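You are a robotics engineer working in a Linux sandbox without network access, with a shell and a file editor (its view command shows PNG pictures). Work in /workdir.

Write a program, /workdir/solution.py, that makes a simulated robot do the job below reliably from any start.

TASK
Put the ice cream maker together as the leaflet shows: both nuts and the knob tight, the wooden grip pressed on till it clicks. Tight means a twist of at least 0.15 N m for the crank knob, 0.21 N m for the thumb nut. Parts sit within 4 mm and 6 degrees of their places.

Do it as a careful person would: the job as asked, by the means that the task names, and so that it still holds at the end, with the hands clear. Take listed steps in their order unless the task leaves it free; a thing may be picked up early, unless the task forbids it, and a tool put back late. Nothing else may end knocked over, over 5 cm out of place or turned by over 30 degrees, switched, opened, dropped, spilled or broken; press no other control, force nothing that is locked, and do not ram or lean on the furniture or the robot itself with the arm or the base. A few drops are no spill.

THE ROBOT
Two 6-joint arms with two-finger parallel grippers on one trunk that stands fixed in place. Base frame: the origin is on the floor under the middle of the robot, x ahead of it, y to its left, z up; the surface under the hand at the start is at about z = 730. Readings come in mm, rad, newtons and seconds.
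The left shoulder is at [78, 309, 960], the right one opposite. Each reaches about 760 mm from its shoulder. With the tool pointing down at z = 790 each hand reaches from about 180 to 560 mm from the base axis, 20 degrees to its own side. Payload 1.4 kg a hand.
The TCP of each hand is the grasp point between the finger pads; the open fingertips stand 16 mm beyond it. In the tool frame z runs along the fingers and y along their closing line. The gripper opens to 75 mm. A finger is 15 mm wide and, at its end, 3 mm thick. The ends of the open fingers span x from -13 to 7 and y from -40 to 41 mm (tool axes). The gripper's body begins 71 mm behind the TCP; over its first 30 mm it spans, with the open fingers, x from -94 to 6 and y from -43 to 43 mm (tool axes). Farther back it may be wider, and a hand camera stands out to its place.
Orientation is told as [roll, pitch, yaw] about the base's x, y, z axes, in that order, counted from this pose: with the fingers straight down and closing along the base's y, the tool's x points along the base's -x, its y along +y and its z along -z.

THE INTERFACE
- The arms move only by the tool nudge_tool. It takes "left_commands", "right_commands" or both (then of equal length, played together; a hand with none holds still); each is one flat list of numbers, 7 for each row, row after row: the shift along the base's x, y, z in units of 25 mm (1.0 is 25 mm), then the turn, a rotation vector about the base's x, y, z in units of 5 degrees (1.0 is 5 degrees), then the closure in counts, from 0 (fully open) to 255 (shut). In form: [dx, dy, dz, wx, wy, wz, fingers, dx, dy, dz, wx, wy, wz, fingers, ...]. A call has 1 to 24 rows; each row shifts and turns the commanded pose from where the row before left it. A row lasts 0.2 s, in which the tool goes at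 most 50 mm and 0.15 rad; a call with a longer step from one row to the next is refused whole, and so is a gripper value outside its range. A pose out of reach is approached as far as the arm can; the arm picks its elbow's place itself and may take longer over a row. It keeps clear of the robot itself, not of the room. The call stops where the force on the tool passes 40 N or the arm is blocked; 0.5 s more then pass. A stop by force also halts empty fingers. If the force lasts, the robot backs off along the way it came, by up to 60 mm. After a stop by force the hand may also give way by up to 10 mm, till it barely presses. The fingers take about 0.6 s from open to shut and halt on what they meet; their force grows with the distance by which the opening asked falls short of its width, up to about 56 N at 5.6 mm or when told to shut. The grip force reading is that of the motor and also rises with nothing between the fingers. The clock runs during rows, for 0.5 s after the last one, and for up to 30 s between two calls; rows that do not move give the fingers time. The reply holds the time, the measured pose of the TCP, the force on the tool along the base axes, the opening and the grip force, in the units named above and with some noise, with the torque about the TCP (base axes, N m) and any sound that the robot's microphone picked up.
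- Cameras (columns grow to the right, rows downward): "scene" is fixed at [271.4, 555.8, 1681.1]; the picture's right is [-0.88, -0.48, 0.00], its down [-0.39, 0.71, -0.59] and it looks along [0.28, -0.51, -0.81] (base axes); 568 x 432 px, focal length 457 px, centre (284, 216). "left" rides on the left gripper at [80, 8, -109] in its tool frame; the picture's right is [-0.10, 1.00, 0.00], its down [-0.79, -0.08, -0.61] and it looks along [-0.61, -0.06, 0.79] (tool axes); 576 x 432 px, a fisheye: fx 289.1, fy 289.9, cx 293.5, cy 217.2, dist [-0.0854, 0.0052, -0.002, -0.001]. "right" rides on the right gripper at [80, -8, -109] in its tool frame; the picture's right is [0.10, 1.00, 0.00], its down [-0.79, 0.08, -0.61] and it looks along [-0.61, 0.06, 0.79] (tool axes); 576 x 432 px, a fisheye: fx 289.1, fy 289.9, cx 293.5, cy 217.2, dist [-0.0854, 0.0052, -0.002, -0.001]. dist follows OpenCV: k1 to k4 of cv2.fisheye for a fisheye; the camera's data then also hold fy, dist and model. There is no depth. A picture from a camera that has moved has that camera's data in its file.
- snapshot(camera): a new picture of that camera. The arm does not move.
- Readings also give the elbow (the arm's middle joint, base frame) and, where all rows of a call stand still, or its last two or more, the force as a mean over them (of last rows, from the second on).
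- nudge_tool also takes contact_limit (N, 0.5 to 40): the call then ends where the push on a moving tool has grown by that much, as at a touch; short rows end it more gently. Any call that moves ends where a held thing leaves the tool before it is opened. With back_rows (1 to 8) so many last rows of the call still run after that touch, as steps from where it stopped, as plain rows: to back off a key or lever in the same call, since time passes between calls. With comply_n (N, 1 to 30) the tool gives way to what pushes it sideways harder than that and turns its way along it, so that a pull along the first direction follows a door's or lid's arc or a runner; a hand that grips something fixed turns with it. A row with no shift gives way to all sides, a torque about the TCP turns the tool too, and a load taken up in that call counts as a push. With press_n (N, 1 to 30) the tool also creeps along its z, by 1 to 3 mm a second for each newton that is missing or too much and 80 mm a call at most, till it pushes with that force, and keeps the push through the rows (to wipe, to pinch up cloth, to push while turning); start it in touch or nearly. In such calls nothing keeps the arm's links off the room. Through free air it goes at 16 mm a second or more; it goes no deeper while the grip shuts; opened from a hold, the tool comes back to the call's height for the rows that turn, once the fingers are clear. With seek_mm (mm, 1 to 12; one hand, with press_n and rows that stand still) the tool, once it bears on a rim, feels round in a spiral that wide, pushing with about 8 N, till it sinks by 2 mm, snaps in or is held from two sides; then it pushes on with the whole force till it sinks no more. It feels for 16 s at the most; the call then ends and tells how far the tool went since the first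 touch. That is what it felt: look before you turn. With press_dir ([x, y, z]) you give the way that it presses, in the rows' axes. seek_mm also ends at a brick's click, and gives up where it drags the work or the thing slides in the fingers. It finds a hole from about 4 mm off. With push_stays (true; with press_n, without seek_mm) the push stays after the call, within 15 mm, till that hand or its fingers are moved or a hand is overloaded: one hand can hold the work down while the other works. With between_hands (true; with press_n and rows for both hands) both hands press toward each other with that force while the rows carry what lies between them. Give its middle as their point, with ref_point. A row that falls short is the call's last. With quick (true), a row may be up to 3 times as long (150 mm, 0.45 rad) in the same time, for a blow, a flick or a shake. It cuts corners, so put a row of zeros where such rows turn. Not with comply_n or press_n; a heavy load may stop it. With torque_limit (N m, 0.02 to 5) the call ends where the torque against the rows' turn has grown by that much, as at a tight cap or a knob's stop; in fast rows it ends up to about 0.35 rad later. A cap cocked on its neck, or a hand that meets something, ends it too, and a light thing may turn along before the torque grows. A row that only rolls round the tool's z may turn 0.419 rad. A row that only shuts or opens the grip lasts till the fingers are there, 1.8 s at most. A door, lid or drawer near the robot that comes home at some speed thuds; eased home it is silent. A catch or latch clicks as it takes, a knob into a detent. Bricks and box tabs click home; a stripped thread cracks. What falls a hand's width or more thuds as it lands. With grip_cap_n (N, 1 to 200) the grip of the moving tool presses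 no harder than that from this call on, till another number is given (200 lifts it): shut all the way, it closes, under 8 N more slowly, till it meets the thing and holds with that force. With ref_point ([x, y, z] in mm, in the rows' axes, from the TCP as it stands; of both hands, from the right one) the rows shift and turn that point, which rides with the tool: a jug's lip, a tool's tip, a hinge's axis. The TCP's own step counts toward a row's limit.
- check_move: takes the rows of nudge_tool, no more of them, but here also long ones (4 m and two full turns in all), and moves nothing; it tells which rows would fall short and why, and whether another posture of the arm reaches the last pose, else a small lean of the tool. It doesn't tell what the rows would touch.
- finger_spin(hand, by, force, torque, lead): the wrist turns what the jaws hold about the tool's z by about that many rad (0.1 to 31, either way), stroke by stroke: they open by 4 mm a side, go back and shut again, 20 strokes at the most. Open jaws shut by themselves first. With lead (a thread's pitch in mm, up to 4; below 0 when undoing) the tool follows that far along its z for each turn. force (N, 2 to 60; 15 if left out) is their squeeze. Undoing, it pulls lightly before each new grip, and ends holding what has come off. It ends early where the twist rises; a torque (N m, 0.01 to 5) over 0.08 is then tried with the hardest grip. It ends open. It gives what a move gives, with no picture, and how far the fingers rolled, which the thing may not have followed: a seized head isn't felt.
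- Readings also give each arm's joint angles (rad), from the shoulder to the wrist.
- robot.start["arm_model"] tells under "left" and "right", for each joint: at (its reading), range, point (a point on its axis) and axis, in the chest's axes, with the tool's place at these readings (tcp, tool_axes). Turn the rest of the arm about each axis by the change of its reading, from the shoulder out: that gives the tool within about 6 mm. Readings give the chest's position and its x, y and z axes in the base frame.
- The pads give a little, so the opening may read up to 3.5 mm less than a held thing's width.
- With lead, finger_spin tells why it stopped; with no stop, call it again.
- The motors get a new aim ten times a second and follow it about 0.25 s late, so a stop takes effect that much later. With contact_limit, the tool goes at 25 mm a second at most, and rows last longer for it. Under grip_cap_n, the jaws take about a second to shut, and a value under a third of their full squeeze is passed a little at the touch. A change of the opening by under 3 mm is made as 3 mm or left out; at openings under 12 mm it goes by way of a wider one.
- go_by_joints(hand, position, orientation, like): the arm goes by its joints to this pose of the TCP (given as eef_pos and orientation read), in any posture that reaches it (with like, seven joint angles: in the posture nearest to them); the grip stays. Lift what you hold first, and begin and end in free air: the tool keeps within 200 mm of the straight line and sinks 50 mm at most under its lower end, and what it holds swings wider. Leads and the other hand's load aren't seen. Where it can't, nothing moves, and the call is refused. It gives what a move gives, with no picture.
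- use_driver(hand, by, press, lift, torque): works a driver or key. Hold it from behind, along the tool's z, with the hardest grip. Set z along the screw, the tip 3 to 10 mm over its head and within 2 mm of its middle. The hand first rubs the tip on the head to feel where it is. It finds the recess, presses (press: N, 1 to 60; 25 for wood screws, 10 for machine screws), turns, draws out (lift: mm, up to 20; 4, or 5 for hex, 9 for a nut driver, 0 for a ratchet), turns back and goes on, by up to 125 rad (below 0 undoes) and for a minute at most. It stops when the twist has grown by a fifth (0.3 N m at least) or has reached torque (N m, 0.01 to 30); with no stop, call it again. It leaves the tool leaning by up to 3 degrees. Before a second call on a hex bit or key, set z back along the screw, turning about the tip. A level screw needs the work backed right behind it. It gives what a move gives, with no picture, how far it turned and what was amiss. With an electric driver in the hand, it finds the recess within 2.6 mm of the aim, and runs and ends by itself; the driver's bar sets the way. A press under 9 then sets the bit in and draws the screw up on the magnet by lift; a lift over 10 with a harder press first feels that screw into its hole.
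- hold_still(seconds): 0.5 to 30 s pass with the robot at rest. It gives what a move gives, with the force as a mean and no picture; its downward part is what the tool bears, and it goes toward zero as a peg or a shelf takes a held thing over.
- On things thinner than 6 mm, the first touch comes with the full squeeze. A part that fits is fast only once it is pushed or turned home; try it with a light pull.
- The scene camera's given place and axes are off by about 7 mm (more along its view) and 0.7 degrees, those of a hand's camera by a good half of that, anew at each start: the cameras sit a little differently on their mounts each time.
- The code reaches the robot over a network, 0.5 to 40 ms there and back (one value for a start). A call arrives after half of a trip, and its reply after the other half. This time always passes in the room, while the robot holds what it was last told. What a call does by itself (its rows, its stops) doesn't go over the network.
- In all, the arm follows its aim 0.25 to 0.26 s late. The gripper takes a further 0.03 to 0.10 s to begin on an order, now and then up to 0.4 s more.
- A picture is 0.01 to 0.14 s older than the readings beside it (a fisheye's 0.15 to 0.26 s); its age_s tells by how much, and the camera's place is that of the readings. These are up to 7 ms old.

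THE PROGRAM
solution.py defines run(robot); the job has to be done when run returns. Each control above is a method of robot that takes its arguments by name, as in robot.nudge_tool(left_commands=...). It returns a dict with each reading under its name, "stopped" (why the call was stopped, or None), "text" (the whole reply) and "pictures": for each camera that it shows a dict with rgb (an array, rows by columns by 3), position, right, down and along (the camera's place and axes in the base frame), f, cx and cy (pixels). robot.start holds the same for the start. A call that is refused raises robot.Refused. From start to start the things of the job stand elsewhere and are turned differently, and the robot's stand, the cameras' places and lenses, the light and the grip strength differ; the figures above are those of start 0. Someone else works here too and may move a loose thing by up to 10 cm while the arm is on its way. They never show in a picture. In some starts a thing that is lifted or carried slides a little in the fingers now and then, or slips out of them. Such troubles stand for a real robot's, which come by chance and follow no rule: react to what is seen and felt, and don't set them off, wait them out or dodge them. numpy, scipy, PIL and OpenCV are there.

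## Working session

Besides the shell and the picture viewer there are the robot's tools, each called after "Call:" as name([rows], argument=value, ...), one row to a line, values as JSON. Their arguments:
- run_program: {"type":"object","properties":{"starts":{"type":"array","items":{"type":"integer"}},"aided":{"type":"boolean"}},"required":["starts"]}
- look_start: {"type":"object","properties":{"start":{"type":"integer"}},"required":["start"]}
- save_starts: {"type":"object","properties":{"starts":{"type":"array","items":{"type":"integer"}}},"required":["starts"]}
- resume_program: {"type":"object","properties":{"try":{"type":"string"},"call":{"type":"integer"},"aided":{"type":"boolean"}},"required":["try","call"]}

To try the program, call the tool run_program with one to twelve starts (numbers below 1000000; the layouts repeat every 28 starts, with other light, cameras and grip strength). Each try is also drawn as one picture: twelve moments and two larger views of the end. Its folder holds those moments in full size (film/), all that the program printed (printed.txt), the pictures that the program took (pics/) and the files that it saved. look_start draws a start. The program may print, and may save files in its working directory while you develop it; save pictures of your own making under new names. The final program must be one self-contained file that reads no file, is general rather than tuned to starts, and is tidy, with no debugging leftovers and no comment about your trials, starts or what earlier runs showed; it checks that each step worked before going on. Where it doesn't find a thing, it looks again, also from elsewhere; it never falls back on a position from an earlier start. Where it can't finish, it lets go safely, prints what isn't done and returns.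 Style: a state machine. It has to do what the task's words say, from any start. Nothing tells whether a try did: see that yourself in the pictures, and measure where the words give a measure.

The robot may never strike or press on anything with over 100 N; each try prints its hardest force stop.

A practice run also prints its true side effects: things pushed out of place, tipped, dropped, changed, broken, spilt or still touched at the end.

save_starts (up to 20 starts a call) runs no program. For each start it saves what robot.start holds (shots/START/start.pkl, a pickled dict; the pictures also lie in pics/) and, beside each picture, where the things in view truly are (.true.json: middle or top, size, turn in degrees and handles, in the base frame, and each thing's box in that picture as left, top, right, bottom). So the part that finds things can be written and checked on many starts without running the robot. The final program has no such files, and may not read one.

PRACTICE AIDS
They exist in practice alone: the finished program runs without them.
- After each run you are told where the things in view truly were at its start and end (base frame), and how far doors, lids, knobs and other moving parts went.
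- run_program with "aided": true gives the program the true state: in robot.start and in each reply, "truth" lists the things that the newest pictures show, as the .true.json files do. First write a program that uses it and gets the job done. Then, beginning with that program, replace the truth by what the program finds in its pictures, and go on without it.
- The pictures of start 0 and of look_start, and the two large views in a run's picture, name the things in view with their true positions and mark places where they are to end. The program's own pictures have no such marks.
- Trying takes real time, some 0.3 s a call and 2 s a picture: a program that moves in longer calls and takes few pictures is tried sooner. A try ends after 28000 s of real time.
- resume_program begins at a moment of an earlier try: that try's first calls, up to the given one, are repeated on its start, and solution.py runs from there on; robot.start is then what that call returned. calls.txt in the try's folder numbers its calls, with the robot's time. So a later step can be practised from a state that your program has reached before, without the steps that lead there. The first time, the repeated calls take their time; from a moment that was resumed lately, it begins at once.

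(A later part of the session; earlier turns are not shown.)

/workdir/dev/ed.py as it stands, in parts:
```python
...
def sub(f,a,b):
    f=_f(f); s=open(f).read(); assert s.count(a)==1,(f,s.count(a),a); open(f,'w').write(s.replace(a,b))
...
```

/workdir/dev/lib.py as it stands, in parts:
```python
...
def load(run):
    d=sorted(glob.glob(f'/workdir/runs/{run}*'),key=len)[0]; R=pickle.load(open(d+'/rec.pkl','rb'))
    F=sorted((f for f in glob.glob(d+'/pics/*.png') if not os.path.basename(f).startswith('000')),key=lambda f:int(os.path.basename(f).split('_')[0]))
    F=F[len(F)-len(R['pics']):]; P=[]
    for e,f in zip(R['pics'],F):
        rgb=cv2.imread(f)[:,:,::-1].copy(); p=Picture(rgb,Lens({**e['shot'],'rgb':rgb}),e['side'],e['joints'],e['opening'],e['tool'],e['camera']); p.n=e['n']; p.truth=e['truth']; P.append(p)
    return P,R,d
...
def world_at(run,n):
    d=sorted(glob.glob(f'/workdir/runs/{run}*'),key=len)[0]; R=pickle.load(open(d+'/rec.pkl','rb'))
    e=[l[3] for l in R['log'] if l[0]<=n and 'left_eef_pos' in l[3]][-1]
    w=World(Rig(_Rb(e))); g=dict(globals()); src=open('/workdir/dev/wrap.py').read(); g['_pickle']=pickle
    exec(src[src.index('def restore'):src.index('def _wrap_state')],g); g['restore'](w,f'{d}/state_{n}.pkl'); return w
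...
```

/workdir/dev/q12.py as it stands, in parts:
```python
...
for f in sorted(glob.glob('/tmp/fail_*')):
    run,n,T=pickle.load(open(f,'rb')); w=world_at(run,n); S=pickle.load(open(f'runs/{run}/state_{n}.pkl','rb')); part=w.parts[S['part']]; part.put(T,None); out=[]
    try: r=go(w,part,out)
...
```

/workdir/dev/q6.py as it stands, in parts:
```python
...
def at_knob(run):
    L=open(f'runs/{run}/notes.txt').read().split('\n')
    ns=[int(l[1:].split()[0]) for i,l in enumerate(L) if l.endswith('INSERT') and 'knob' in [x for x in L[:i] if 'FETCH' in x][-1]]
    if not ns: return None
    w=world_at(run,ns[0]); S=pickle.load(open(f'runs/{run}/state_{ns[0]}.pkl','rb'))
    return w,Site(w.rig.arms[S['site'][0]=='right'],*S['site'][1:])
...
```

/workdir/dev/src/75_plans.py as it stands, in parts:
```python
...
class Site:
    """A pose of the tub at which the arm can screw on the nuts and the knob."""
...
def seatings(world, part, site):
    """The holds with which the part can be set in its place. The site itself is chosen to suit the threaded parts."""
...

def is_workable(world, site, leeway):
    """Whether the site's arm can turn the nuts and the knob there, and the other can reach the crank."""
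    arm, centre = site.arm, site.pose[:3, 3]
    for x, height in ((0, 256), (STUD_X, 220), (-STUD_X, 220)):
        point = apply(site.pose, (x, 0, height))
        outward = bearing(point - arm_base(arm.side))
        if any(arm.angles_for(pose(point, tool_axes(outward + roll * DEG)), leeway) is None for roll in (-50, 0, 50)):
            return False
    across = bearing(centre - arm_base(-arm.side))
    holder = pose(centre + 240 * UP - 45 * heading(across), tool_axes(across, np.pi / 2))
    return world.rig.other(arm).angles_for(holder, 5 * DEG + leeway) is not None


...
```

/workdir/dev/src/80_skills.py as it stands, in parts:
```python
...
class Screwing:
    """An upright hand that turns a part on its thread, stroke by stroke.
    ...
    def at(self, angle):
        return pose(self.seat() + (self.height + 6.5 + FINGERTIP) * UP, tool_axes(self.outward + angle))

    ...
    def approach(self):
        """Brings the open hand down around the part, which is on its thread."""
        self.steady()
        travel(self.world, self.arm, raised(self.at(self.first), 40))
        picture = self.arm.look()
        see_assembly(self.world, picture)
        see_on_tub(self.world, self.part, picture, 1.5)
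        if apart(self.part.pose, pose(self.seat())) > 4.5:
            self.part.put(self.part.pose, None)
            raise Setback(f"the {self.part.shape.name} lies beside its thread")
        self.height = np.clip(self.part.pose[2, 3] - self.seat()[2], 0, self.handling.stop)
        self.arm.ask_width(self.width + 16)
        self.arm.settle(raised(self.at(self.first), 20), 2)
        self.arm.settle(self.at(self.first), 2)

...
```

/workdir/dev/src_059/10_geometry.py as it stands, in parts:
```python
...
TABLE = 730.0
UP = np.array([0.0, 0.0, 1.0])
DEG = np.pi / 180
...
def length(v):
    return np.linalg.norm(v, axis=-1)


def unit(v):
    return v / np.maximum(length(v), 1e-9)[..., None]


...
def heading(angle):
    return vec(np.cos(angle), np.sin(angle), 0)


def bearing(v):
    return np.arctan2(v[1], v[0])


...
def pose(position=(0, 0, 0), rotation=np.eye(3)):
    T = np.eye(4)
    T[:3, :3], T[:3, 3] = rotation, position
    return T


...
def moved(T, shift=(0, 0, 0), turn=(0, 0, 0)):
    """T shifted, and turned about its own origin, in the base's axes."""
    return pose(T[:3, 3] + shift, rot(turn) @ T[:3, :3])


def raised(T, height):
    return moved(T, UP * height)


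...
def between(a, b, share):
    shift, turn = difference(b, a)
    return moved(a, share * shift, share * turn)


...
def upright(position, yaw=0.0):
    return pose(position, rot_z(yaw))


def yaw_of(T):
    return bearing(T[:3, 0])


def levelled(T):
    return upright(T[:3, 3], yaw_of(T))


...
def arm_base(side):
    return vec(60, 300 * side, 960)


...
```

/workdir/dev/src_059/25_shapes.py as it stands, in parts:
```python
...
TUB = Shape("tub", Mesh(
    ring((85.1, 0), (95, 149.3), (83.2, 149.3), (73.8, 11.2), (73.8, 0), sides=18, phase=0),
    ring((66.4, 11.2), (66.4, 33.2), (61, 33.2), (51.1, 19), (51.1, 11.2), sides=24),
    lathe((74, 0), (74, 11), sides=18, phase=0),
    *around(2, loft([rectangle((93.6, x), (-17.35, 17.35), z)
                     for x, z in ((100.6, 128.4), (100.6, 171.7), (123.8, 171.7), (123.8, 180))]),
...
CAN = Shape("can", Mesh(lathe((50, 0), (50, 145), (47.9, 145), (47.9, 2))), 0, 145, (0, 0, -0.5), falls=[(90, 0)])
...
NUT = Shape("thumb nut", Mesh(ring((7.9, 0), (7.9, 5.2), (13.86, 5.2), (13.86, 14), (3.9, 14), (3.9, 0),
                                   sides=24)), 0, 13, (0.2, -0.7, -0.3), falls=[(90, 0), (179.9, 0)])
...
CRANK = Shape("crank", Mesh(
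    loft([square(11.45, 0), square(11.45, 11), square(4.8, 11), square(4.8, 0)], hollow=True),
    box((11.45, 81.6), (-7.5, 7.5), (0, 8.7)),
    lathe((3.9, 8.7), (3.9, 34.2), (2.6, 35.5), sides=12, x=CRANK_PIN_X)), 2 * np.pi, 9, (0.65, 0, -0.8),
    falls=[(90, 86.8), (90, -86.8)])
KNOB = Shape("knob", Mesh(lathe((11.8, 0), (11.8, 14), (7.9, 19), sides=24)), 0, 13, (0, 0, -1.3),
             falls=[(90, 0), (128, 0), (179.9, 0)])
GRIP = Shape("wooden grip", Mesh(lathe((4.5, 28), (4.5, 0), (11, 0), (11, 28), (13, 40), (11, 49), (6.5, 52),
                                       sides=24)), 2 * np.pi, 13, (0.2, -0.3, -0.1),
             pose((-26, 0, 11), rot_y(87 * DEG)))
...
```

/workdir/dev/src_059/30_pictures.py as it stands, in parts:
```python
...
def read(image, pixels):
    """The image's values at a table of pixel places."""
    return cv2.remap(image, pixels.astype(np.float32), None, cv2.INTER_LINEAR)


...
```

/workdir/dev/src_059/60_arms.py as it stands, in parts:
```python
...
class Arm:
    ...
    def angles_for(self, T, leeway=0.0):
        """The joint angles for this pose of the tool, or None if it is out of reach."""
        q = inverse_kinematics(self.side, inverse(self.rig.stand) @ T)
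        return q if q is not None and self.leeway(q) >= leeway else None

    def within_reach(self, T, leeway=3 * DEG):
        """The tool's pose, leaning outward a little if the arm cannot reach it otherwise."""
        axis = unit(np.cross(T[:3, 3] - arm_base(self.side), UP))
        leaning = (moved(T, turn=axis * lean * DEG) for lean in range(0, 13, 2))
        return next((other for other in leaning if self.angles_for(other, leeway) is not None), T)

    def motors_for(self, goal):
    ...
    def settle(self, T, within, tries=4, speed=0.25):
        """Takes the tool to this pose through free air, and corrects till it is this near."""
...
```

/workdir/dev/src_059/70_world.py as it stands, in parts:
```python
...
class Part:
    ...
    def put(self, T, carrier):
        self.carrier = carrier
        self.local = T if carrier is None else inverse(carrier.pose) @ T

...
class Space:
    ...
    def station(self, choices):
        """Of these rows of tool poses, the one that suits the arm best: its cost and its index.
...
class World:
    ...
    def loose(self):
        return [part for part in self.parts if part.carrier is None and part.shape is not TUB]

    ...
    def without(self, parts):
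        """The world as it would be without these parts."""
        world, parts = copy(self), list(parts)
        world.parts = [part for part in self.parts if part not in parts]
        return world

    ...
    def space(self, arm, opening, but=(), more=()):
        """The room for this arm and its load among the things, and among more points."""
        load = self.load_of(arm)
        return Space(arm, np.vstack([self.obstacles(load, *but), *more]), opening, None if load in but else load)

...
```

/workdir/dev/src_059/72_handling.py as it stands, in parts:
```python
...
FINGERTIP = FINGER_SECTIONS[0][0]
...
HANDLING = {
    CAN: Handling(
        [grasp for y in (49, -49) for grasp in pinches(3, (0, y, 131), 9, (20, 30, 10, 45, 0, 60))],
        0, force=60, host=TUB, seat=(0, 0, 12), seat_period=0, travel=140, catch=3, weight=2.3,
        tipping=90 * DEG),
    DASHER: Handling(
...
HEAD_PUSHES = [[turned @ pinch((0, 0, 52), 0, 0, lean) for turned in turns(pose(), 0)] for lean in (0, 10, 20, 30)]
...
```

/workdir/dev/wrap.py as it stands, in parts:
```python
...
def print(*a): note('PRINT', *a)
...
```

```bash
cd /workdir && cat dev/q6.py; head -30 dev/lib.py | cut -c1-200; cat dev/ed.py; cat dev/b.sh; tail -30 runs/060_start119/calls.txt | cut -c1-200; cat runs/060_start119/printed.txt
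```

```text
exec(open('dev/lib.py').read())
def at_knob(run):
    L=open(f'runs/{run}/notes.txt').read().split('\n')
    ns=[int(l[1:].split()[0]) for i,l in enumerate(L) if l.endswith('INSERT') and 'knob' in [x for x in L[:i] if 'FETCH' in x][-1]]
    if not ns: return None
    w=world_at(run,ns[0]); S=pickle.load(open(f'runs/{run}/state_{ns[0]}.pkl','rb'))
    return w,Site(w.rig.arms[S['site'][0]=='right'],*S['site'][1:])
if __name__=='__main__':
  for run in sys.argv[1:]:
    r=at_knob(run.split('/')[-1])
    if not r: continue
    w,site=r; arm=w.rig.other(site.arm); crank=w.part(CRANK); g=pin_grasp(w,arm); k=[i for i,G in enumerate(PIN_GRASPS) if G.tool is g][0]
    s=Screwing(w,site,w.part(KNOB),w.part(KNOB).pose); out=[(s.first-s.last)/DEG]
    for nut in [p for p in w.parts if p.shape is NUT]:
        s=Screwing(w.without([crank]),site,nut,nut.pose); out.append((s.first-s.last)/DEG)
    print(run,'crank off by %.0f'%(wrap(yaw_of(crank.pose)-bearing(arm_base(arm.side)-crank.pose[:3,3]))/DEG),f"{-60+k//2*10}{'ab'[k%2]}",np.round(out),flush=True)
"""dev helpers: loads the final-code modules and adds drawing / parameter fitting"""
import pickle,glob,sys,time,json,os
import numpy as np
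for _f in sorted(glob.glob('/workdir/dev/src/*.py')): exec(compile(open(_f).read(),_f,'exec'))
np.set_printoptions(precision=2,suppress=True,linewidth=220)
SIDE={'left':1,'right':-1}
def montage(ims,cols):
    h=max(i.shape[0] for i in ims); w=max(i.shape[1] for i in ims)
    rows=(len(ims)+cols-1)//cols
    M=np.zeros((rows*h,cols*w,3),np.uint8)
    for k,i in enumerate(ims): M[k//cols*h:k//cols*h+i.shape[0],k%cols*w:k%cols*w+i.shape[1]]=i
    return M
def draw(pic,items,scenery=(),size=420,centre=None,half=None,gamma=0.7,fingers=True,label='',step=1,cols=None):
    tr=[]
    for mesh,T in items:
        oth=[(m,t) for m,t in items if m is not mesh or t is not T]
        tr.append(Trace(mesh,T,pic,[*scenery,*oth,*(pic.hand(mesh) if fingers else [])],1500).pixels)
    P=np.vstack(tr) if tr else np.zeros((0,2))
    if centre is None:
        if len(P)==0: centre,half=vec(288,216),288
        else: centre=(P.min(0)+P.max(0))/2; half=half or (P.max(0)-P.min(0)).max()/2*1.15+8
    s=size/(2*half); A=np.array([[s,0,size/2-s*centre[0]],[0,s,size/2-s*centre[1]]])
    im=cv2.warpAffine((255*(pic.rgb[:,:,::-1]/255)**gamma).astype(np.uint8),A,(size,size),flags=cv2.INTER_CUBIC)
    for k,p in enumerate(tr):
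        for u in (p@A[:,:2].T+A[:,2])[::step]: cv2.circle(im,tuple((u*16).round().astype(int)),12,(cols or [(255,0,255),(255,255,0),(0,255,255),(255,80,0)])[k%len(cols or 'abcd')],-1,cv2.LINE_AA,4)
    cv2.putText(im,label,(3,14),0,0.45,(0,255,255),1)
    return im
def show(ims,cols=4,name='a'): cv2.imwrite(f'/workdir/v/{name}.png',montage(ims,cols))
def fitparams(build,P,sig,obs,poses,doubts,reaches=(5,4,3,2.5,2,2,2),scen=None,picdoubt=None):
    """build(P,k)->Mesh for observation k; obs: list of (picture, pose index); poses fitted too"""
import glob
def _f(f): return glob.glob(f'/workdir/dev/src/{f}*')[0] if f[0].isdigit() else '/workdir/dev/'+f
def sub(f,a,b):
    f=_f(f); s=open(f).read(); assert s.count(a)==1,(f,s.count(a),a); open(f,'w').write(s.replace(a,b))
def cut(f,a,b,new):
    f=_f(f); s=open(f).read(); assert s.count(a)==1,(f,s.count(a),a); i=s.index(a); j=s.index(b,i+1) if b else len(s); open(f,'w').write(s[:i]+new+s[j:])
#!/bin/bash
cd /workdir; cat dev/src/*.py dev/wrap.py "$@" > solution.py; python3 -m py_compile solution.py && wc -l solution.py
1056 1673.2 s nudge_tool
1057 1674.4 s nudge_tool
1058 1675.5 s nudge_tool
1059 1677.3 s nudge_tool
1060 1678.6 s nudge_tool
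1061 1679.8 s nudge_tool
1062 1680.9 s nudge_tool
1063 1682.5 s nudge_tool
1064 1683.6 s nudge_tool
1065 1684.8 s nudge_tool
1066 1686.8 s nudge_tool
1067 1687.9 s nudge_tool
1068 1689.0 s hold_still
1069 1689.0 s snapshot
1070 1690.9 s nudge_tool
1071 1691.9 s hold_still
1072 1691.9 s snapshot
1073 1694.3 s nudge_tool
1074 1695.5 s nudge_tool
1075 1697.2 s nudge_tool
1076 1698.6 s nudge_tool
1077 1699.8 s nudge_tool
1078 1700.9 s nudge_tool
1079 1702.2 s nudge_tool
1080 1703.4 s nudge_tool
1081 1704.5 s nudge_tool
1082 1706.5 s nudge_tool
1083 1707.9 s nudge_tool
1084 1712.7 s nudge_tool
1085 1717.6 s nudge_tool
The thumb nut is tight with 0.37 N m.
The thumb nut is tight with 0.42 N m.
Setback: a pose is out of the left arm's reach.
Setback: a pose is out of the left arm's reach.
Setback: a pose is out of the left arm's reach.
Setback: a pose is out of the left arm's reach.
Setback: a pose is out of the left arm's reach.
Setback: a pose is out of the left arm's reach.
Setback: a pose is out of the left arm's reach.
Setback: a pose is out of the left arm's reach.
Setback: a pose is out of the left arm's reach.
Setback: a pose is out of the left arm's reach.
Setback: a pose is out of the left arm's reach.
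Setback: a pose is out of the left arm's reach.
Not done: knob, wooden grip
```

```bash
cd /workdir && cat dev/src/78_seeing.py dev/src/72_handling.py
```

```text
# ------------------------------------------------------------------ seeing

def sighting(mesh, prior, doubt, picture, scenery, guesses=(), needed=0.33):
    """The mesh's pose in the picture, or None if less than the needed share of its outline is there.

    If it fits poorly, it is sought farther off and at the guesses, pairs of a pose and its doubt.
    """
    result = fit(mesh, prior, doubt, [picture], scenery)
    if result.support < 0.55:
        others = [fit(mesh, *guess, [picture], scenery) for guess in ((prior, 9 * doubt), *guesses)]
        others = [other for other in others if other.support * other.count > result.support * result.count]
        best = max(others, key=lambda other: other.support, default=result)
        result = best if best.support > result.support + 0.08 else result
    return result.pose if result.support > needed and result.count > 15 else None


def see(world, part, picture, doubt, guesses=()):
    """Corrects the part's pose by the picture. Returns whether that shows it."""
    T = sighting(part.shape.mesh, part.pose, doubt, picture, world.scenery(part), guesses)
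    if T is not None:
        part.put(T, part.carrier)
    return T is not None


def see_loose(world, part, picture):
    """Corrects the pose of a part that stands on the table, or lies askew on other things."""
    stands, T = part.skin[:, 2].min() < TABLE + 8, settled(part.shape, part.pose)
    if stands:
        part.put(moved(T, part.middle - apply(T, part.shape.middle)), None)
    if not see(world, part, picture, spread(3, 2, 0.3 if stands else 3, 3 if part.stance.period else 0)):
        part.lost = True
        raise Setback(f"the {part.shape.name} is not where it was")


def see_stance(world, part, pictures):
    """Tells from close pictures which way up the part lies, and where."""
    scenery, best = world.scenery(part), (0, None)
    reach = 50 + 1.5 * length(part.shape.middle)
    overview = Overview(pictures, scenery, part.middle[:2] - reach, part.middle[:2] + reach, 1.0)
    for stance in part.shape.stances:
        places = [T for _, T in overview.candidates(stance, 1)]
        if stance is part.stance:
            places.append(settled(part.shape, part.pose) @ inverse(stance.rest))
        step = 2 * np.pi if not stance.period else 30 * DEG if length(stance.middle) < 20 else np.pi / 2
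        for guess in [turned for T in places for turned in turns(T, step)]:
            doubt = spread(2.5, 2, 0.3, 10 if step < 1 else 3 if stance.period else 0)
            fits = [fit(stance.mesh, guess @ stance.rest, doubt, [picture], scenery) for picture in pictures]
            merits = [(result.support - 0.3) * result.count for result in fits]
            best = max(best, (sum(merits), fits[np.argmax(merits)].pose), key=lambda choice: choice[0])
    if best[1] is None:
        part.false_finds.append(part.middle)
        part.lost = True
        raise Setback(f"the {part.shape.name} is not seen from close by")
    part.put(best[1], None)
    part.unsure, part.false_finds = False, []


def see_in_hand(world, part, picture, size):
    """Sees how the part sits in the fingers, even if it has slid, swung or turned. Returns whether it is there."""
    pads = part.carrier.pose @ pose((0, 0, 8))
    slid = [raised(part.pose, -slide) for slide in np.arange(0, min(part.skin[:, 2].max() - pads[2, 3] + 6, 60), 8)]
    swung = [pads @ pose(rotation=rot_y(angle * DEG)) @ inverse(pads) @ part.pose
             for angle in (-60, -45, -30, -15, 15, 30, 45, 60)]
    turned = [spun(part.pose, pads[:3, 3], angle * DEG) for angle in (-33, -20, -8, 8, 20, 33) if part.shape.period]
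    guesses = [(T, play(T, pads, vec(3, 1, 3), vec(1, 6, 1))) for T in slid + swung]
    guesses += [(T, play(T, levelled(pads), vec(2, 2, 2), vec(1.5, 1.5, 4))) for T in turned]
    return see(world, part, picture, play(part.pose, pads, size * vec(1.2, 0.6, 1.2), size * vec(1, 1.5, 1)), guesses)


def standing(tub):
    """The tub's pose, set upright about its top."""
    return levelled(tub.pose @ pose(180 * UP)) @ pose(-180 * UP)


def see_assembly(world, picture, size=1.0, spin=0.5):
    """Corrects the pose of the tub with all that is in it, if enough of it is in view.

    A level hand's camera sees it from the side, where its outline is faint.
    Without the frame, only its lugs show whether it has been turned.
    """
    tub, parts = world.part(TUB), [part for part in world.assembly() if part.fitted or part.shape is TUB]
    mesh = Mesh(*[placed(inverse(tub.pose) @ part.pose, solid) for part in parts for solid in part.shape.mesh.solids])
    prior = standing(tub)
    doubt = play(prior, raised(prior, 180), size * vec(2.5, 2.5, 2), vec(0.4, 0.4, spin))
    needed = 0.33 if tilt_of(picture.tool) > 112 * DEG else 0.2
    turned = [(spun(prior, prior[:3, 3], angle * DEG), 9 * doubt) for angle in (-14, -7, 7, 14)]
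    T = sighting(mesh, prior, doubt, picture, world.scenery(*parts), turned * (not world.part(FRAME).fitted), needed)
    if T is not None:
        tub.put(T, None)
    elif len(Trace(mesh, prior, picture, [*world.scenery(*parts), *picture.hand()], 700).pixels) > 30:
        tub.lost = True
        raise Setback("the tub is not where it was")


def see_on_tub(world, part, picture, size=1.0, heights=()):
    """Corrects the pose of a part of the assembly, which may be stuck this much higher. Returns whether it is seen."""
    droop = 4 if part.shape is CRANK and not world.part(KNOB).fitted else 1
    doubt = play(part.pose, part.pose, size * vec(1, 1, 1.5), vec(1, droop, 3 if part.shape.period else 0))
    return see(world, part, picture, doubt, [(raised(part.pose, height), 4 * doubt) for height in heights])


def redness(world, T, picture):
    """The share of the crank that looks red in the picture if it has this pose."""
    points = apply(T, CRANK.mesh.skin(3))
    seen = picture.sees(points, [(CRANK.mesh, T), *world.scenery(world.part(CRANK)), *picture.hand()])
    red, blue, _ = read(picture.tints, picture.project(points)[None])[0, seen].T
    return np.sum((red > 0.15) & (abs(blue) < 0.45 * red + 0.03)) / max(len(red), 30)


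def see_crank(world, picture, size=1.0, heights=()):
    """Corrects the pose of the crank on its shaft, on which it may have turned. Returns whether it is seen."""
    crank = world.part(CRANK)
    before = crank.pose
    turned = [spun(before, before[:3, 3], angle * DEG) for angle in range(0, 360, 6)]
    for prior in (before, max(turned, key=lambda T: redness(world, T, picture))):
        crank.put(prior, crank.carrier)
        if see_on_tub(world, crank, picture, size, heights) and redness(world, crank.pose, picture) > 0.15:
            return True
    crank.put(before, crank.carrier)
    return False


def see_placed(world, part, picture):
    """Whether the picture shows a part that was set on the assembly. The wooden grip goes round with the crank."""
    heights = np.arange(8, HANDLING[part.shape].travel, 8)
    see_assembly(world, picture)
    if part.shape is CRANK:
        return see_crank(world, picture, heights=heights)
    if part.shape is GRIP and see_crank(world, picture):
        pin = apply(world.part(CRANK).pose, HANDLING[GRIP].seat)
        part.put(upright((*pin[:2], part.pose[2, 3])), part.carrier)
    return see_on_tub(world, part, picture, heights=heights)


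def see_seat(world, part, picture, size):
    """Corrects the poses of what the part is to sit on. The dasher and the crank have some play."""
    see_assembly(world, picture, size)
    if part.shape in (LID, FRAME, BUSHING, CRANK):
        see(world, world.part(DASHER), picture, spread(0.3, 0.3, 0.7 if part.shape is LID else 0.15, 3))
    if part.shape is GRIP:
        see_crank(world, picture, 0.5)


# ---------------------------------------------------------------- handling

FINGERTIP = FINGER_SECTIONS[0][0]


@dataclass(eq=False)
class Grasp:
    """A pose of the tool in a part's frame, and the part's width there. A spare one is for the table only."""
    tool: np.ndarray
    width: float
    cost: float = 0.0
    spare: bool = False

    @property
    def opening(self):
        return min(self.width + 28, 75)


def pinch(point, depth, yaw, lean):
    """The tool's pose with its fingertips this far past the point."""
    return pose(point, tool_axes(yaw * DEG, lean * DEG)) @ pose((0, 0, depth - FINGERTIP))


def pinches(width, point, depth, leans, yaws=(0,), frame=pose(), spare=False):
    """Grasps at a point with each of these leans and yaws, the first ones at the least cost."""
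    return [Grasp(frame @ pinch(point, depth - abs(lean) / 20, yaw, lean), width,
                  2 * spare + rank / 5 + abs(wrap(yaw, 180)) / 100, spare or lean < -15)
            for rank, lean in enumerate(leans) for yaw in yaws]


def above(tool, height):
    """The tool's pose this much higher: straight up, or back along the fingers if they lean backward."""
    return tool @ pose(height / tool[2, 2] * UP) if 0.25 < tool[2, 0] < 0.75 else raised(tool, height)


@dataclass(eq=False)
class Handling:
    """How a shape is taken, and where it goes.

    The grasps hold after each turn by grasp_period too. The seat is a place in the host's
    frame, and the part fits there after each turn by seat_period. It goes down to it by
    travel, from as far aside as catch and as far askew as spin. A light push leaves it at
    stop over the seat, give or take slack. A threaded part is then screwed on till it
    bears the twist, in N m. A part with a drop gets no push, and slides that last bit by itself.
    A fallen part is taken across its waist, a width and a point, and tipped up by tipping.
    The grip's force and the part's weight are in N.
    """
    grasps: list
    grasp_period: float
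    force: float
    host: Shape
    seat: tuple
    seat_period: float
    travel: float
    catch: float
    spin: float = 0.0
    stop: float = 0.0
    slack: float = 4.0
    drop: float = 0.0
    twist: float = 0.0
    lift: float = 45.0
    weight: float = 0.0
    waist: tuple = None
    tipping: float = 75 * DEG


HANDLING = {
    CAN: Handling(
        [grasp for y in (49, -49) for grasp in pinches(3, (0, y, 131), 9, (20, 30, 10, 45, 0, 60))],
        0, force=60, host=TUB, seat=(0, 0, 12), seat_period=0, travel=140, catch=3, weight=2.3,
        tipping=90 * DEG),
    DASHER: Handling(
        pinches(13.6, (0, 0, 178), 12, (30, 20, 45, 60, 75, -30)),
        0, force=50, host=CAN, seat=(0, 0, 4), seat_period=0, travel=141, catch=2, slack=2.5, lift=70,
        weight=1.7, waist=(13.6, (0, 0, 160)), tipping=90 * DEG),
    LID: Handling(
        pinches(32, (0, 0, 21), 7, (20, 30, 10, 40, 0, -20, -33)),
        0, force=50, host=CAN, seat=(0, 0, 137), seat_period=0, travel=91, catch=1.4,
        slack=5.5, drop=3.3, weight=0.8),
    FRAME: Handling(
        pinches(35.8, (0, 0, 18), 7, (20, 10, 30, 0, 40, -30))
        + pinches(35.8, (0, 0, 20), 6, (20, 10, 30, 0, 40, -30), (18, -18, 36, -36)),
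        np.pi, force=55, host=TUB, seat=(0, 0, 181), seat_period=np.pi, travel=59, catch=1.4,
        spin=0.6 * DEG, weight=3.2),
    NUT: Handling(
        pinches(27.7, (0, 0, 9.5), 6, (0, 10, 20, 30, 40, -20, -33)),
        0, force=35, host=TUB, seat=(STUD_X, 0, 190.4), seat_period=0, travel=10.6, catch=1.3,
        stop=8.2, slack=1.2, twist=0.21, waist=(27.7, (0, 0, 9.6))),
    BUSHING: Handling(
        pinches(30, (0, 0, 6), 4, (10, 20, 0, 30, 40, -20, -33)),
        0, force=35, host=DASHER, seat=(0, 0, 192.7), seat_period=0, travel=31.3, catch=1,
        waist=(30, (0, 0, 4.5))),
    CRANK: Handling(
        pinches(22.9, (0, 0, 7), 5, (10, 20, 0, 27), (0, 180))
        + pinches(22.9, (0, 0, 7), 5, (40, -30), (0, 180), spare=True)
        + pinches(7.8, (CRANK_PIN_X, 0, 24), 9, (20, 40, -30), range(0, 360, 30), spare=True),
        2 * np.pi, force=50, host=DASHER, seat=(0, 0, 202.4), seat_period=np.pi / 2, travel=21.6, catch=1.3,
        spin=6 * DEG, lift=55, weight=0.7, waist=(7.8, (CRANK_PIN_X, 0, 26))),
    KNOB: Handling(
        pinches(23.6, (0, 0, 8.5), 6.5, (0, 10, 20, 30, 40, -20, -33)),
        0, force=35, host=DASHER, seat=(0, 0, 213.4), seat_period=0, travel=10.6, catch=1.2,
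        stop=8.2, slack=1.2, twist=0.15, waist=(23.6, (0, 0, 7.5))),
    GRIP: Handling(
        pinches(22, (-2, 0, 12), 8, (0, -10, 10, 25, 40, -30), (0, 180), inverse(GRIP.rest))
        + pinches(52, (0, 0, 11), 8, (20, 30, 40, -30), (90, -90), inverse(GRIP.rest), spare=True),
        2 * np.pi, force=45, host=CRANK, seat=(CRANK_PIN_X, 0, 8.7), seat_period=0, travel=26.8, catch=1.8,
        stop=2, slack=6),
}
TUB_GRASPS = [Grasp(turned @ pose((0, 87.7, 149.3), rot_x(-3.8 * DEG)) @ pinch((0, 0, 0), 20 + lean / 6, yaw, lean),
                    11.6, lean / 40)
              for lean in (0, 15, 30, 45, 60) for yaw in (0, 180) for turned in turns(pose(), 20 * DEG)]
TIPPING_LEANS, PLAIN_LEANS = ((0, -35), (180, 40)), ((0, 0), (180, 0), (0, 25), (180, 20))
PITCH, PIN_DEPTH = 1.25, 12
DROOP = pose((-0.9, 0, 2.5), rot_y(10 * DEG))
PIN_GRASPS = [Grasp(pinch((0, 0, 0), PIN_DEPTH, 180 + yaw, lean), 7.8, abs(yaw) / 50 + (90 - lean) / 25)
              for yaw in range(-60, 61, 10) for lean in (90, 82)]
HEAD_PUSHES = [[turned @ pinch((0, 0, 52), 0, 0, lean) for turned in turns(pose(), 0)] for lean in (0, 10, 20, 30)]


@lru_cache(None)
def grasps_across(shape, stance, leans):
    """Grasps on a fallen part, as deep as the table lets them be. Each lean is a yaw from its top, and a lean."""
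    if HANDLING[shape].waist is None:
        return HANDLING[shape].grasps
    width, point = HANDLING[shape].waist
    tools = [pinch(apply(stance.rest, point), 12 if shape is DASHER else 5, *lean) for lean in leans]
    rises = [max(0, 2 - apply(tool, fingers(round(width)).vertices)[:, 2].min()) for tool in tools]
    return [Grasp(inverse(stance.rest) @ raised(tool, rise), width) for tool, rise in zip(tools, rises)]
```

```bash
cd /workdir && cat > dev/q7.py <<'E'
exec(open('dev/q6.py').read().split("if __name__")[0])
def trial(w,site):
    bad=[]
    crank=w.part(CRANK)
    for part,ww in [(w.part(KNOB),w)]+[(p,w.without([crank])) for p in w.parts if p.shape is NUT]:
        try: s=Screwing(ww,site,part,part.pose)
        except Setback as e: bad.append(part.shape.name+':'+str(e)[:12]); continue
        a=s.arm
        for nm,T in dict(f40=a.within_reach(raised(s.at(s.first),40)),f20=raised(s.at(s.first),20),f20w=a.within_reach(raised(s.at(s.first),20)),l45=a.within_reach(raised(s.at(s.last),45)),m45=a.within_reach(raised(s.at(0),45)),
                         ins=a.within_reach(raised(s.at(s.first-5*DEG),27))).items():
            if a.angles_for(T) is None: bad.append(part.shape.name+':'+nm)
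    return bad
for run in sys.argv[1:]:
    w,site=at_knob(run); tub=w.part(TUB); T0=tub.pose.copy(); base=arm_base(site.arm.side)
    d=unit((T0[:3,3]-base)*(1,1,0)); r0=length((T0[:3,3]-base)[:2])
    for r in range(330,372,5):
        tub.put(moved(T0,(r-r0)*d),None); site.pose=tub.pose
        print(run,r,'workable',is_workable(w,site,2.5*DEG),trial(w,site),flush=True)
E
ls runs | grep 057; timeout 550 python3 dev/q7.py 057_start62 057_start64 057_start66 057_start68 2>&1 | cut -c1-200
```

```text
057_start56
057_start58
057_start60
057_start61
057_start62
057_start64
057_start66
057_start68
057_start62 330 workable True []
057_start62 335 workable True []
057_start62 340 workable True []
057_start62 345 workable True ['knob:f40']
057_start62 350 workable True ['knob:f40']
057_start62 355 workable True ['knob:f40']
057_start62 360 workable False ['knob:f40']
057_start62 365 workable False ['knob:f40']
057_start62 370 workable False ['knob:f40']
057_start64 330 workable True []
057_start64 335 workable True []
057_start64 340 workable True ['knob:f40']
057_start64 345 workable True ['knob:f40']
057_start64 350 workable True ['knob:f40']
057_start64 355 workable True ['knob:f40']
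057_start64 360 workable False ['knob:f20']
057_start64 365 workable False ['knob:f20', 'knob:l45']
057_start64 370 workable False ['knob:f20', 'knob:l45']
057_start66 330 workable True ['knob:f40']
057_start66 335 workable True ['knob:f40']
057_start66 340 workable True ['knob:f40']
057_start66 345 workable True ['knob:f40']
057_start66 350 workable True ['knob:f40']
057_start66 355 workable False ['knob:f40']
057_start66 360 workable False ['knob:f40']
057_start66 365 workable False ['knob:f40']
057_start66 370 workable False ['knob:f20']
057_start68 330 workable True []
057_start68 335 workable True []
057_start68 340 workable True ['knob:l45']
057_start68 345 workable True ['knob:l45']
057_start68 350 workable True ['knob:l45']
057_start68 355 workable True ['knob:f40', 'knob:l45']
057_start68 360 workable False ['knob:f20', 'knob:l45']
057_start68 365 workable False ['knob:f40']
057_start68 370 workable False ['knob:f40']
```

```bash
cd /workdir && cp -r dev/src dev/src_060 && python3 - <<'E'
exec(open('dev/ed.py').read())
sub('60','''        """The tool's pose, leaning outward a little if the arm cannot reach it otherwise."""
        axis = unit(np.cross(T[:3, 3] - arm_base(self.side), UP))
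        leaning = (moved(T, turn=axis * lean * DEG) for lean in range(0, 13, 2))
        return next((other for other in leaning if self.angles_for(other, leeway) is not None), T)
''','''        """The tool's pose, leaning outward a little if the arm cannot reach it otherwise, or only barely."""
        axis = unit(np.cross(T[:3, 3] - arm_base(self.side), UP))
        for least, lean in itertools.product((leeway, leeway / 3, 0), range(0, 13, 2)):
            leaning = moved(T, turn=axis * lean * DEG)
            if self.angles_for(leaning, least) is not None:
                return leaning
        return T
''')
sub('80','''        self.arm.settle(raised(self.at(self.first), 20), 2)
''','''        self.arm.settle(self.arm.within_reach(raised(self.at(self.first), 20), DEG), 2)
''')
E
cat > dev/q8.py <<'E'
exec(open('dev/q6.py').read().split("if __name__")[0])
from collections import Counter
def line_ok(a,A,B):
    return all(a.angles_for(between(A,B,s)) is not None for s in np.linspace(0,1,7))
def trial(w,site):
    bad=[]; crank=w.part(CRANK)
    for part,ww in [(w.part(KNOB),w)]+[(p,w.without([crank])) for p in w.parts if p.shape is NUT]:
        try: s=Screwing(ww,site,part,part.pose)
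        except Setback as e: bad.append(part.shape.name+':'+str(e)[:18]); continue
        a=s.arm; f40=a.within_reach(raised(s.at(s.first),40)); f20=a.within_reach(raised(s.at(s.first),20),DEG)
        if not line_ok(a,f40,f20): bad.append(part.shape.name+':f40-20')
        if not line_ok(a,f20,s.at(s.first)): bad.append(part.shape.name+':f20-0')
        ins=a.within_reach(raised(s.at(s.first-5*DEG),27))
        if not line_ok(a,ins,a.within_reach(raised(s.at(s.first-5*DEG),8),0.3*DEG)): bad.append(part.shape.name+':ins')
        for nm,ang,h in (('last',s.last,8.2),('last0',s.last,0),('first0',s.first,0),('mid',0,0),('l2',s.last+20*DEG,0)):
            s.height=h
            if not line_ok(a,s.at(ang),a.within_reach(raised(s.at(ang),45))): bad.append(part.shape.name+':rise '+nm)
    return bad
rng=np.random.default_rng(int(sys.argv[1])); C=Counter(); n=0
for run in sys.argv[2:]:
    w,site=at_knob(run); tub=w.part(TUB); T0=tub.pose.copy(); base=arm_base(site.arm.side)
    for p in w.loose(): w.parts.remove(p)
    w.clutter=w.clutter[:0]
    a0=bearing(T0[:3,3]-base)
    for k in range(30):
        r=rng.uniform(255,365); a=a0+rng.uniform(-12,12)*DEG; c=base*(1,1,0)+T0[2,3]*UP+r*heading(a)
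        tub.put(upright(c,yaw_of(T0)+a-a0+rng.uniform(-15,15)*DEG),None); site.pose=tub.pose
        if not is_workable(w,site,2.5*DEG): continue
        b=trial(w,site); n+=1; C.update(b)
        if b: print(run,round(r),round(a/DEG),b,flush=True)
print(n,C)
E
(timeout 560 python3 dev/q8.py 1 057_start62 057_start64 057_start56 > /tmp/a.txt 2>&1 &); timeout 560 python3 dev/q8.py 2 057_start66 057_start68 057_start60 2>&1 | cut -c1-200 | tail -30; sleep 5; tail -30 /tmp/a.txt | cut -c1-200
```

```text
67 Counter()
59 Counter()
```

```bash
cd /workdir && cat > dev/q9.py <<'E'
exec(open('dev/lib.py').read())
from collections import Counter
def line_ok(a,A,B):
    return all(a.angles_for(between(A,B,s)) is not None for s in np.linspace(0,1,7))
rng=np.random.default_rng(int(sys.argv[1])); C=Counter(); N=Counter()
for run in sys.argv[2:]:
    L=open(f'runs/{run}/notes.txt').read().split('\n'); seen=set()
    for l in L:
        if not (l.endswith('INSERT') or l.endswith('PRESS')): continue
        n=int(l[1:].split()[0]); w=world_at(run,n); S=pickle.load(open(f'runs/{run}/state_{n}.pkl','rb'))
        site=Site(w.rig.arms[S['site'][0]=='right'],*S['site'][1:]); part=w.parts[S['part']]; key=(part.shape.name,l[-5:])
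        if key in seen or HANDLING[part.shape].twist: continue
        seen.add(key)
        tub=w.part(TUB); T0=tub.pose.copy(); base=arm_base(site.arm.side); a0=bearing(T0[:3,3]-base); h=HANDLING[part.shape]
        for p in w.loose(): w.parts.remove(p)
        w.clutter=w.clutter[:0]
        if l.endswith('INSERT'): part.put(pose((2000,0,0)),None)
        for k in range(8):
            r=rng.choice([rng.uniform(262,290),rng.uniform(335,360),rng.uniform(335,360)]); a=a0+rng.uniform(-12,12)*DEG; c=base*(1,1,0)+T0[2,3]*UP+r*heading(a)
            tub.put(upright(c,yaw_of(T0)+a-a0+rng.uniform(-15,15)*DEG),None); site.pose=tub.pose
            if not is_workable(w,site,2.5*DEG): continue
            bad=[]; N[key]+=1
            if l.endswith('PRESS'):
                head=levelled(part.pose)
                if not any(w.space(arm,0,but=[part]).station([[raised(head@p,25),raised(head@p,-5)] for p in pushes])[0]<2 for pushes,arm in itertools.product(HEAD_PUSHES,w.rig.arms)): bad.append('press')
            else:
                D=seatings(w,part,site)
                if not D: bad.append('no seating')
                for (arm,g),(cost,tool) in D.items():
                    t=raised(tool,h.stop); up=52 if part.shape in (CAN,GRIP) else max(40,TABLE+255+FINGERTIP-t[2,3])
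                    if not line_ok(arm,t,arm.within_reach(raised(t,up))): bad.append('rise')
                    if not line_ok(arm,raised(tool,h.travel+4),arm.within_reach(raised(tool,h.travel+25))): bad.append('down')
                if bad: bad.append(len(D))
            if bad: print(run,key,round(r),round(a/DEG),bad,flush=True); C[key]+=1
print(N,C)
E
(timeout 570 python3 dev/q9.py 1 057_start62 057_start64 > /tmp/a.txt 2>&1 &); timeout 560 python3 dev/q9.py 2 057_start66 057_start68 2>&1 | cut -c1-300 | tail -30; sleep 10; tail -30 /tmp/a.txt | cut -c1-300
```

```text
Counter({('wooden grip', 'NSERT'): 15, ('dasher', 'NSERT'): 14, ('top frame', 'NSERT'): 13, ('bushing', 'NSERT'): 13, ('crank', 'NSERT'): 13, ('wooden grip', 'PRESS'): 13, ('can', 'NSERT'): 12, ('lid', 'NSERT'): 12}) Counter()
Counter({('wooden grip', 'NSERT'): 10, ('lid', 'NSERT'): 9, ('top frame', 'NSERT'): 9, ('bushing', 'NSERT'): 8, ('wooden grip', 'PRESS'): 8, ('dasher', 'NSERT'): 7, ('can', 'NSERT'): 6, ('crank', 'NSERT'): 5}) Counter()
```

```bash
cd /workdir && cat dev/src/*.py > solution.py && python3 -m py_compile solution.py && awk 'length>120' solution.py | wc -l && ls runs/060_start112 runs/060_start112/film && python3 -c "
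import cv2,glob
for f in glob.glob('runs/060_start112/*.png')+sorted(glob.glob('runs/060_start112/film/*'))[-3:]: print(f,cv2.imread(f).shape)"
```

```text
0
runs/060_start112:
calls.txt
film
film.png
pics
printed.txt
solution.py

runs/060_start112/film:
00_0s.png
01_48s.png
02_115s.png
03_163s.png
04_257s.png
05_403s.png
06_617s.png
07_811s.png
08_1004s.png
09_1173s.png
10_1444s.png
11_1722s.png
runs/060_start112/film.png (1000, 1280, 3)
runs/060_start112/film/09_1173s.png (400, 640, 3)
runs/060_start112/film/10_1444s.png (400, 640, 3)
runs/060_start112/film/11_1722s.png (400, 640, 3)
```

```bash
cd /workdir && cat > dev/ends.py <<'E'
import cv2,sys,glob,numpy as np
ims=[]
for d in sys.argv[1:]:
    im=cv2.imread(d+'/film.png')[600:,:]; im=cv2.resize(im,None,fx=0.75,fy=0.75,interpolation=cv2.INTER_AREA)
    cv2.putText(im,d.split('start')[-1],(5,290),0,0.8,(0,255,255),2); ims.append(im)
if len(ims)%2: ims.append(ims[0]*0)
cv2.imwrite('v/a.png',np.vstack([np.hstack(ims[i:i+2]) for i in range(0,len(ims),2)]))
E
python3 dev/ends.py runs/060_start11[2-8]
```

```text
(no output)
```

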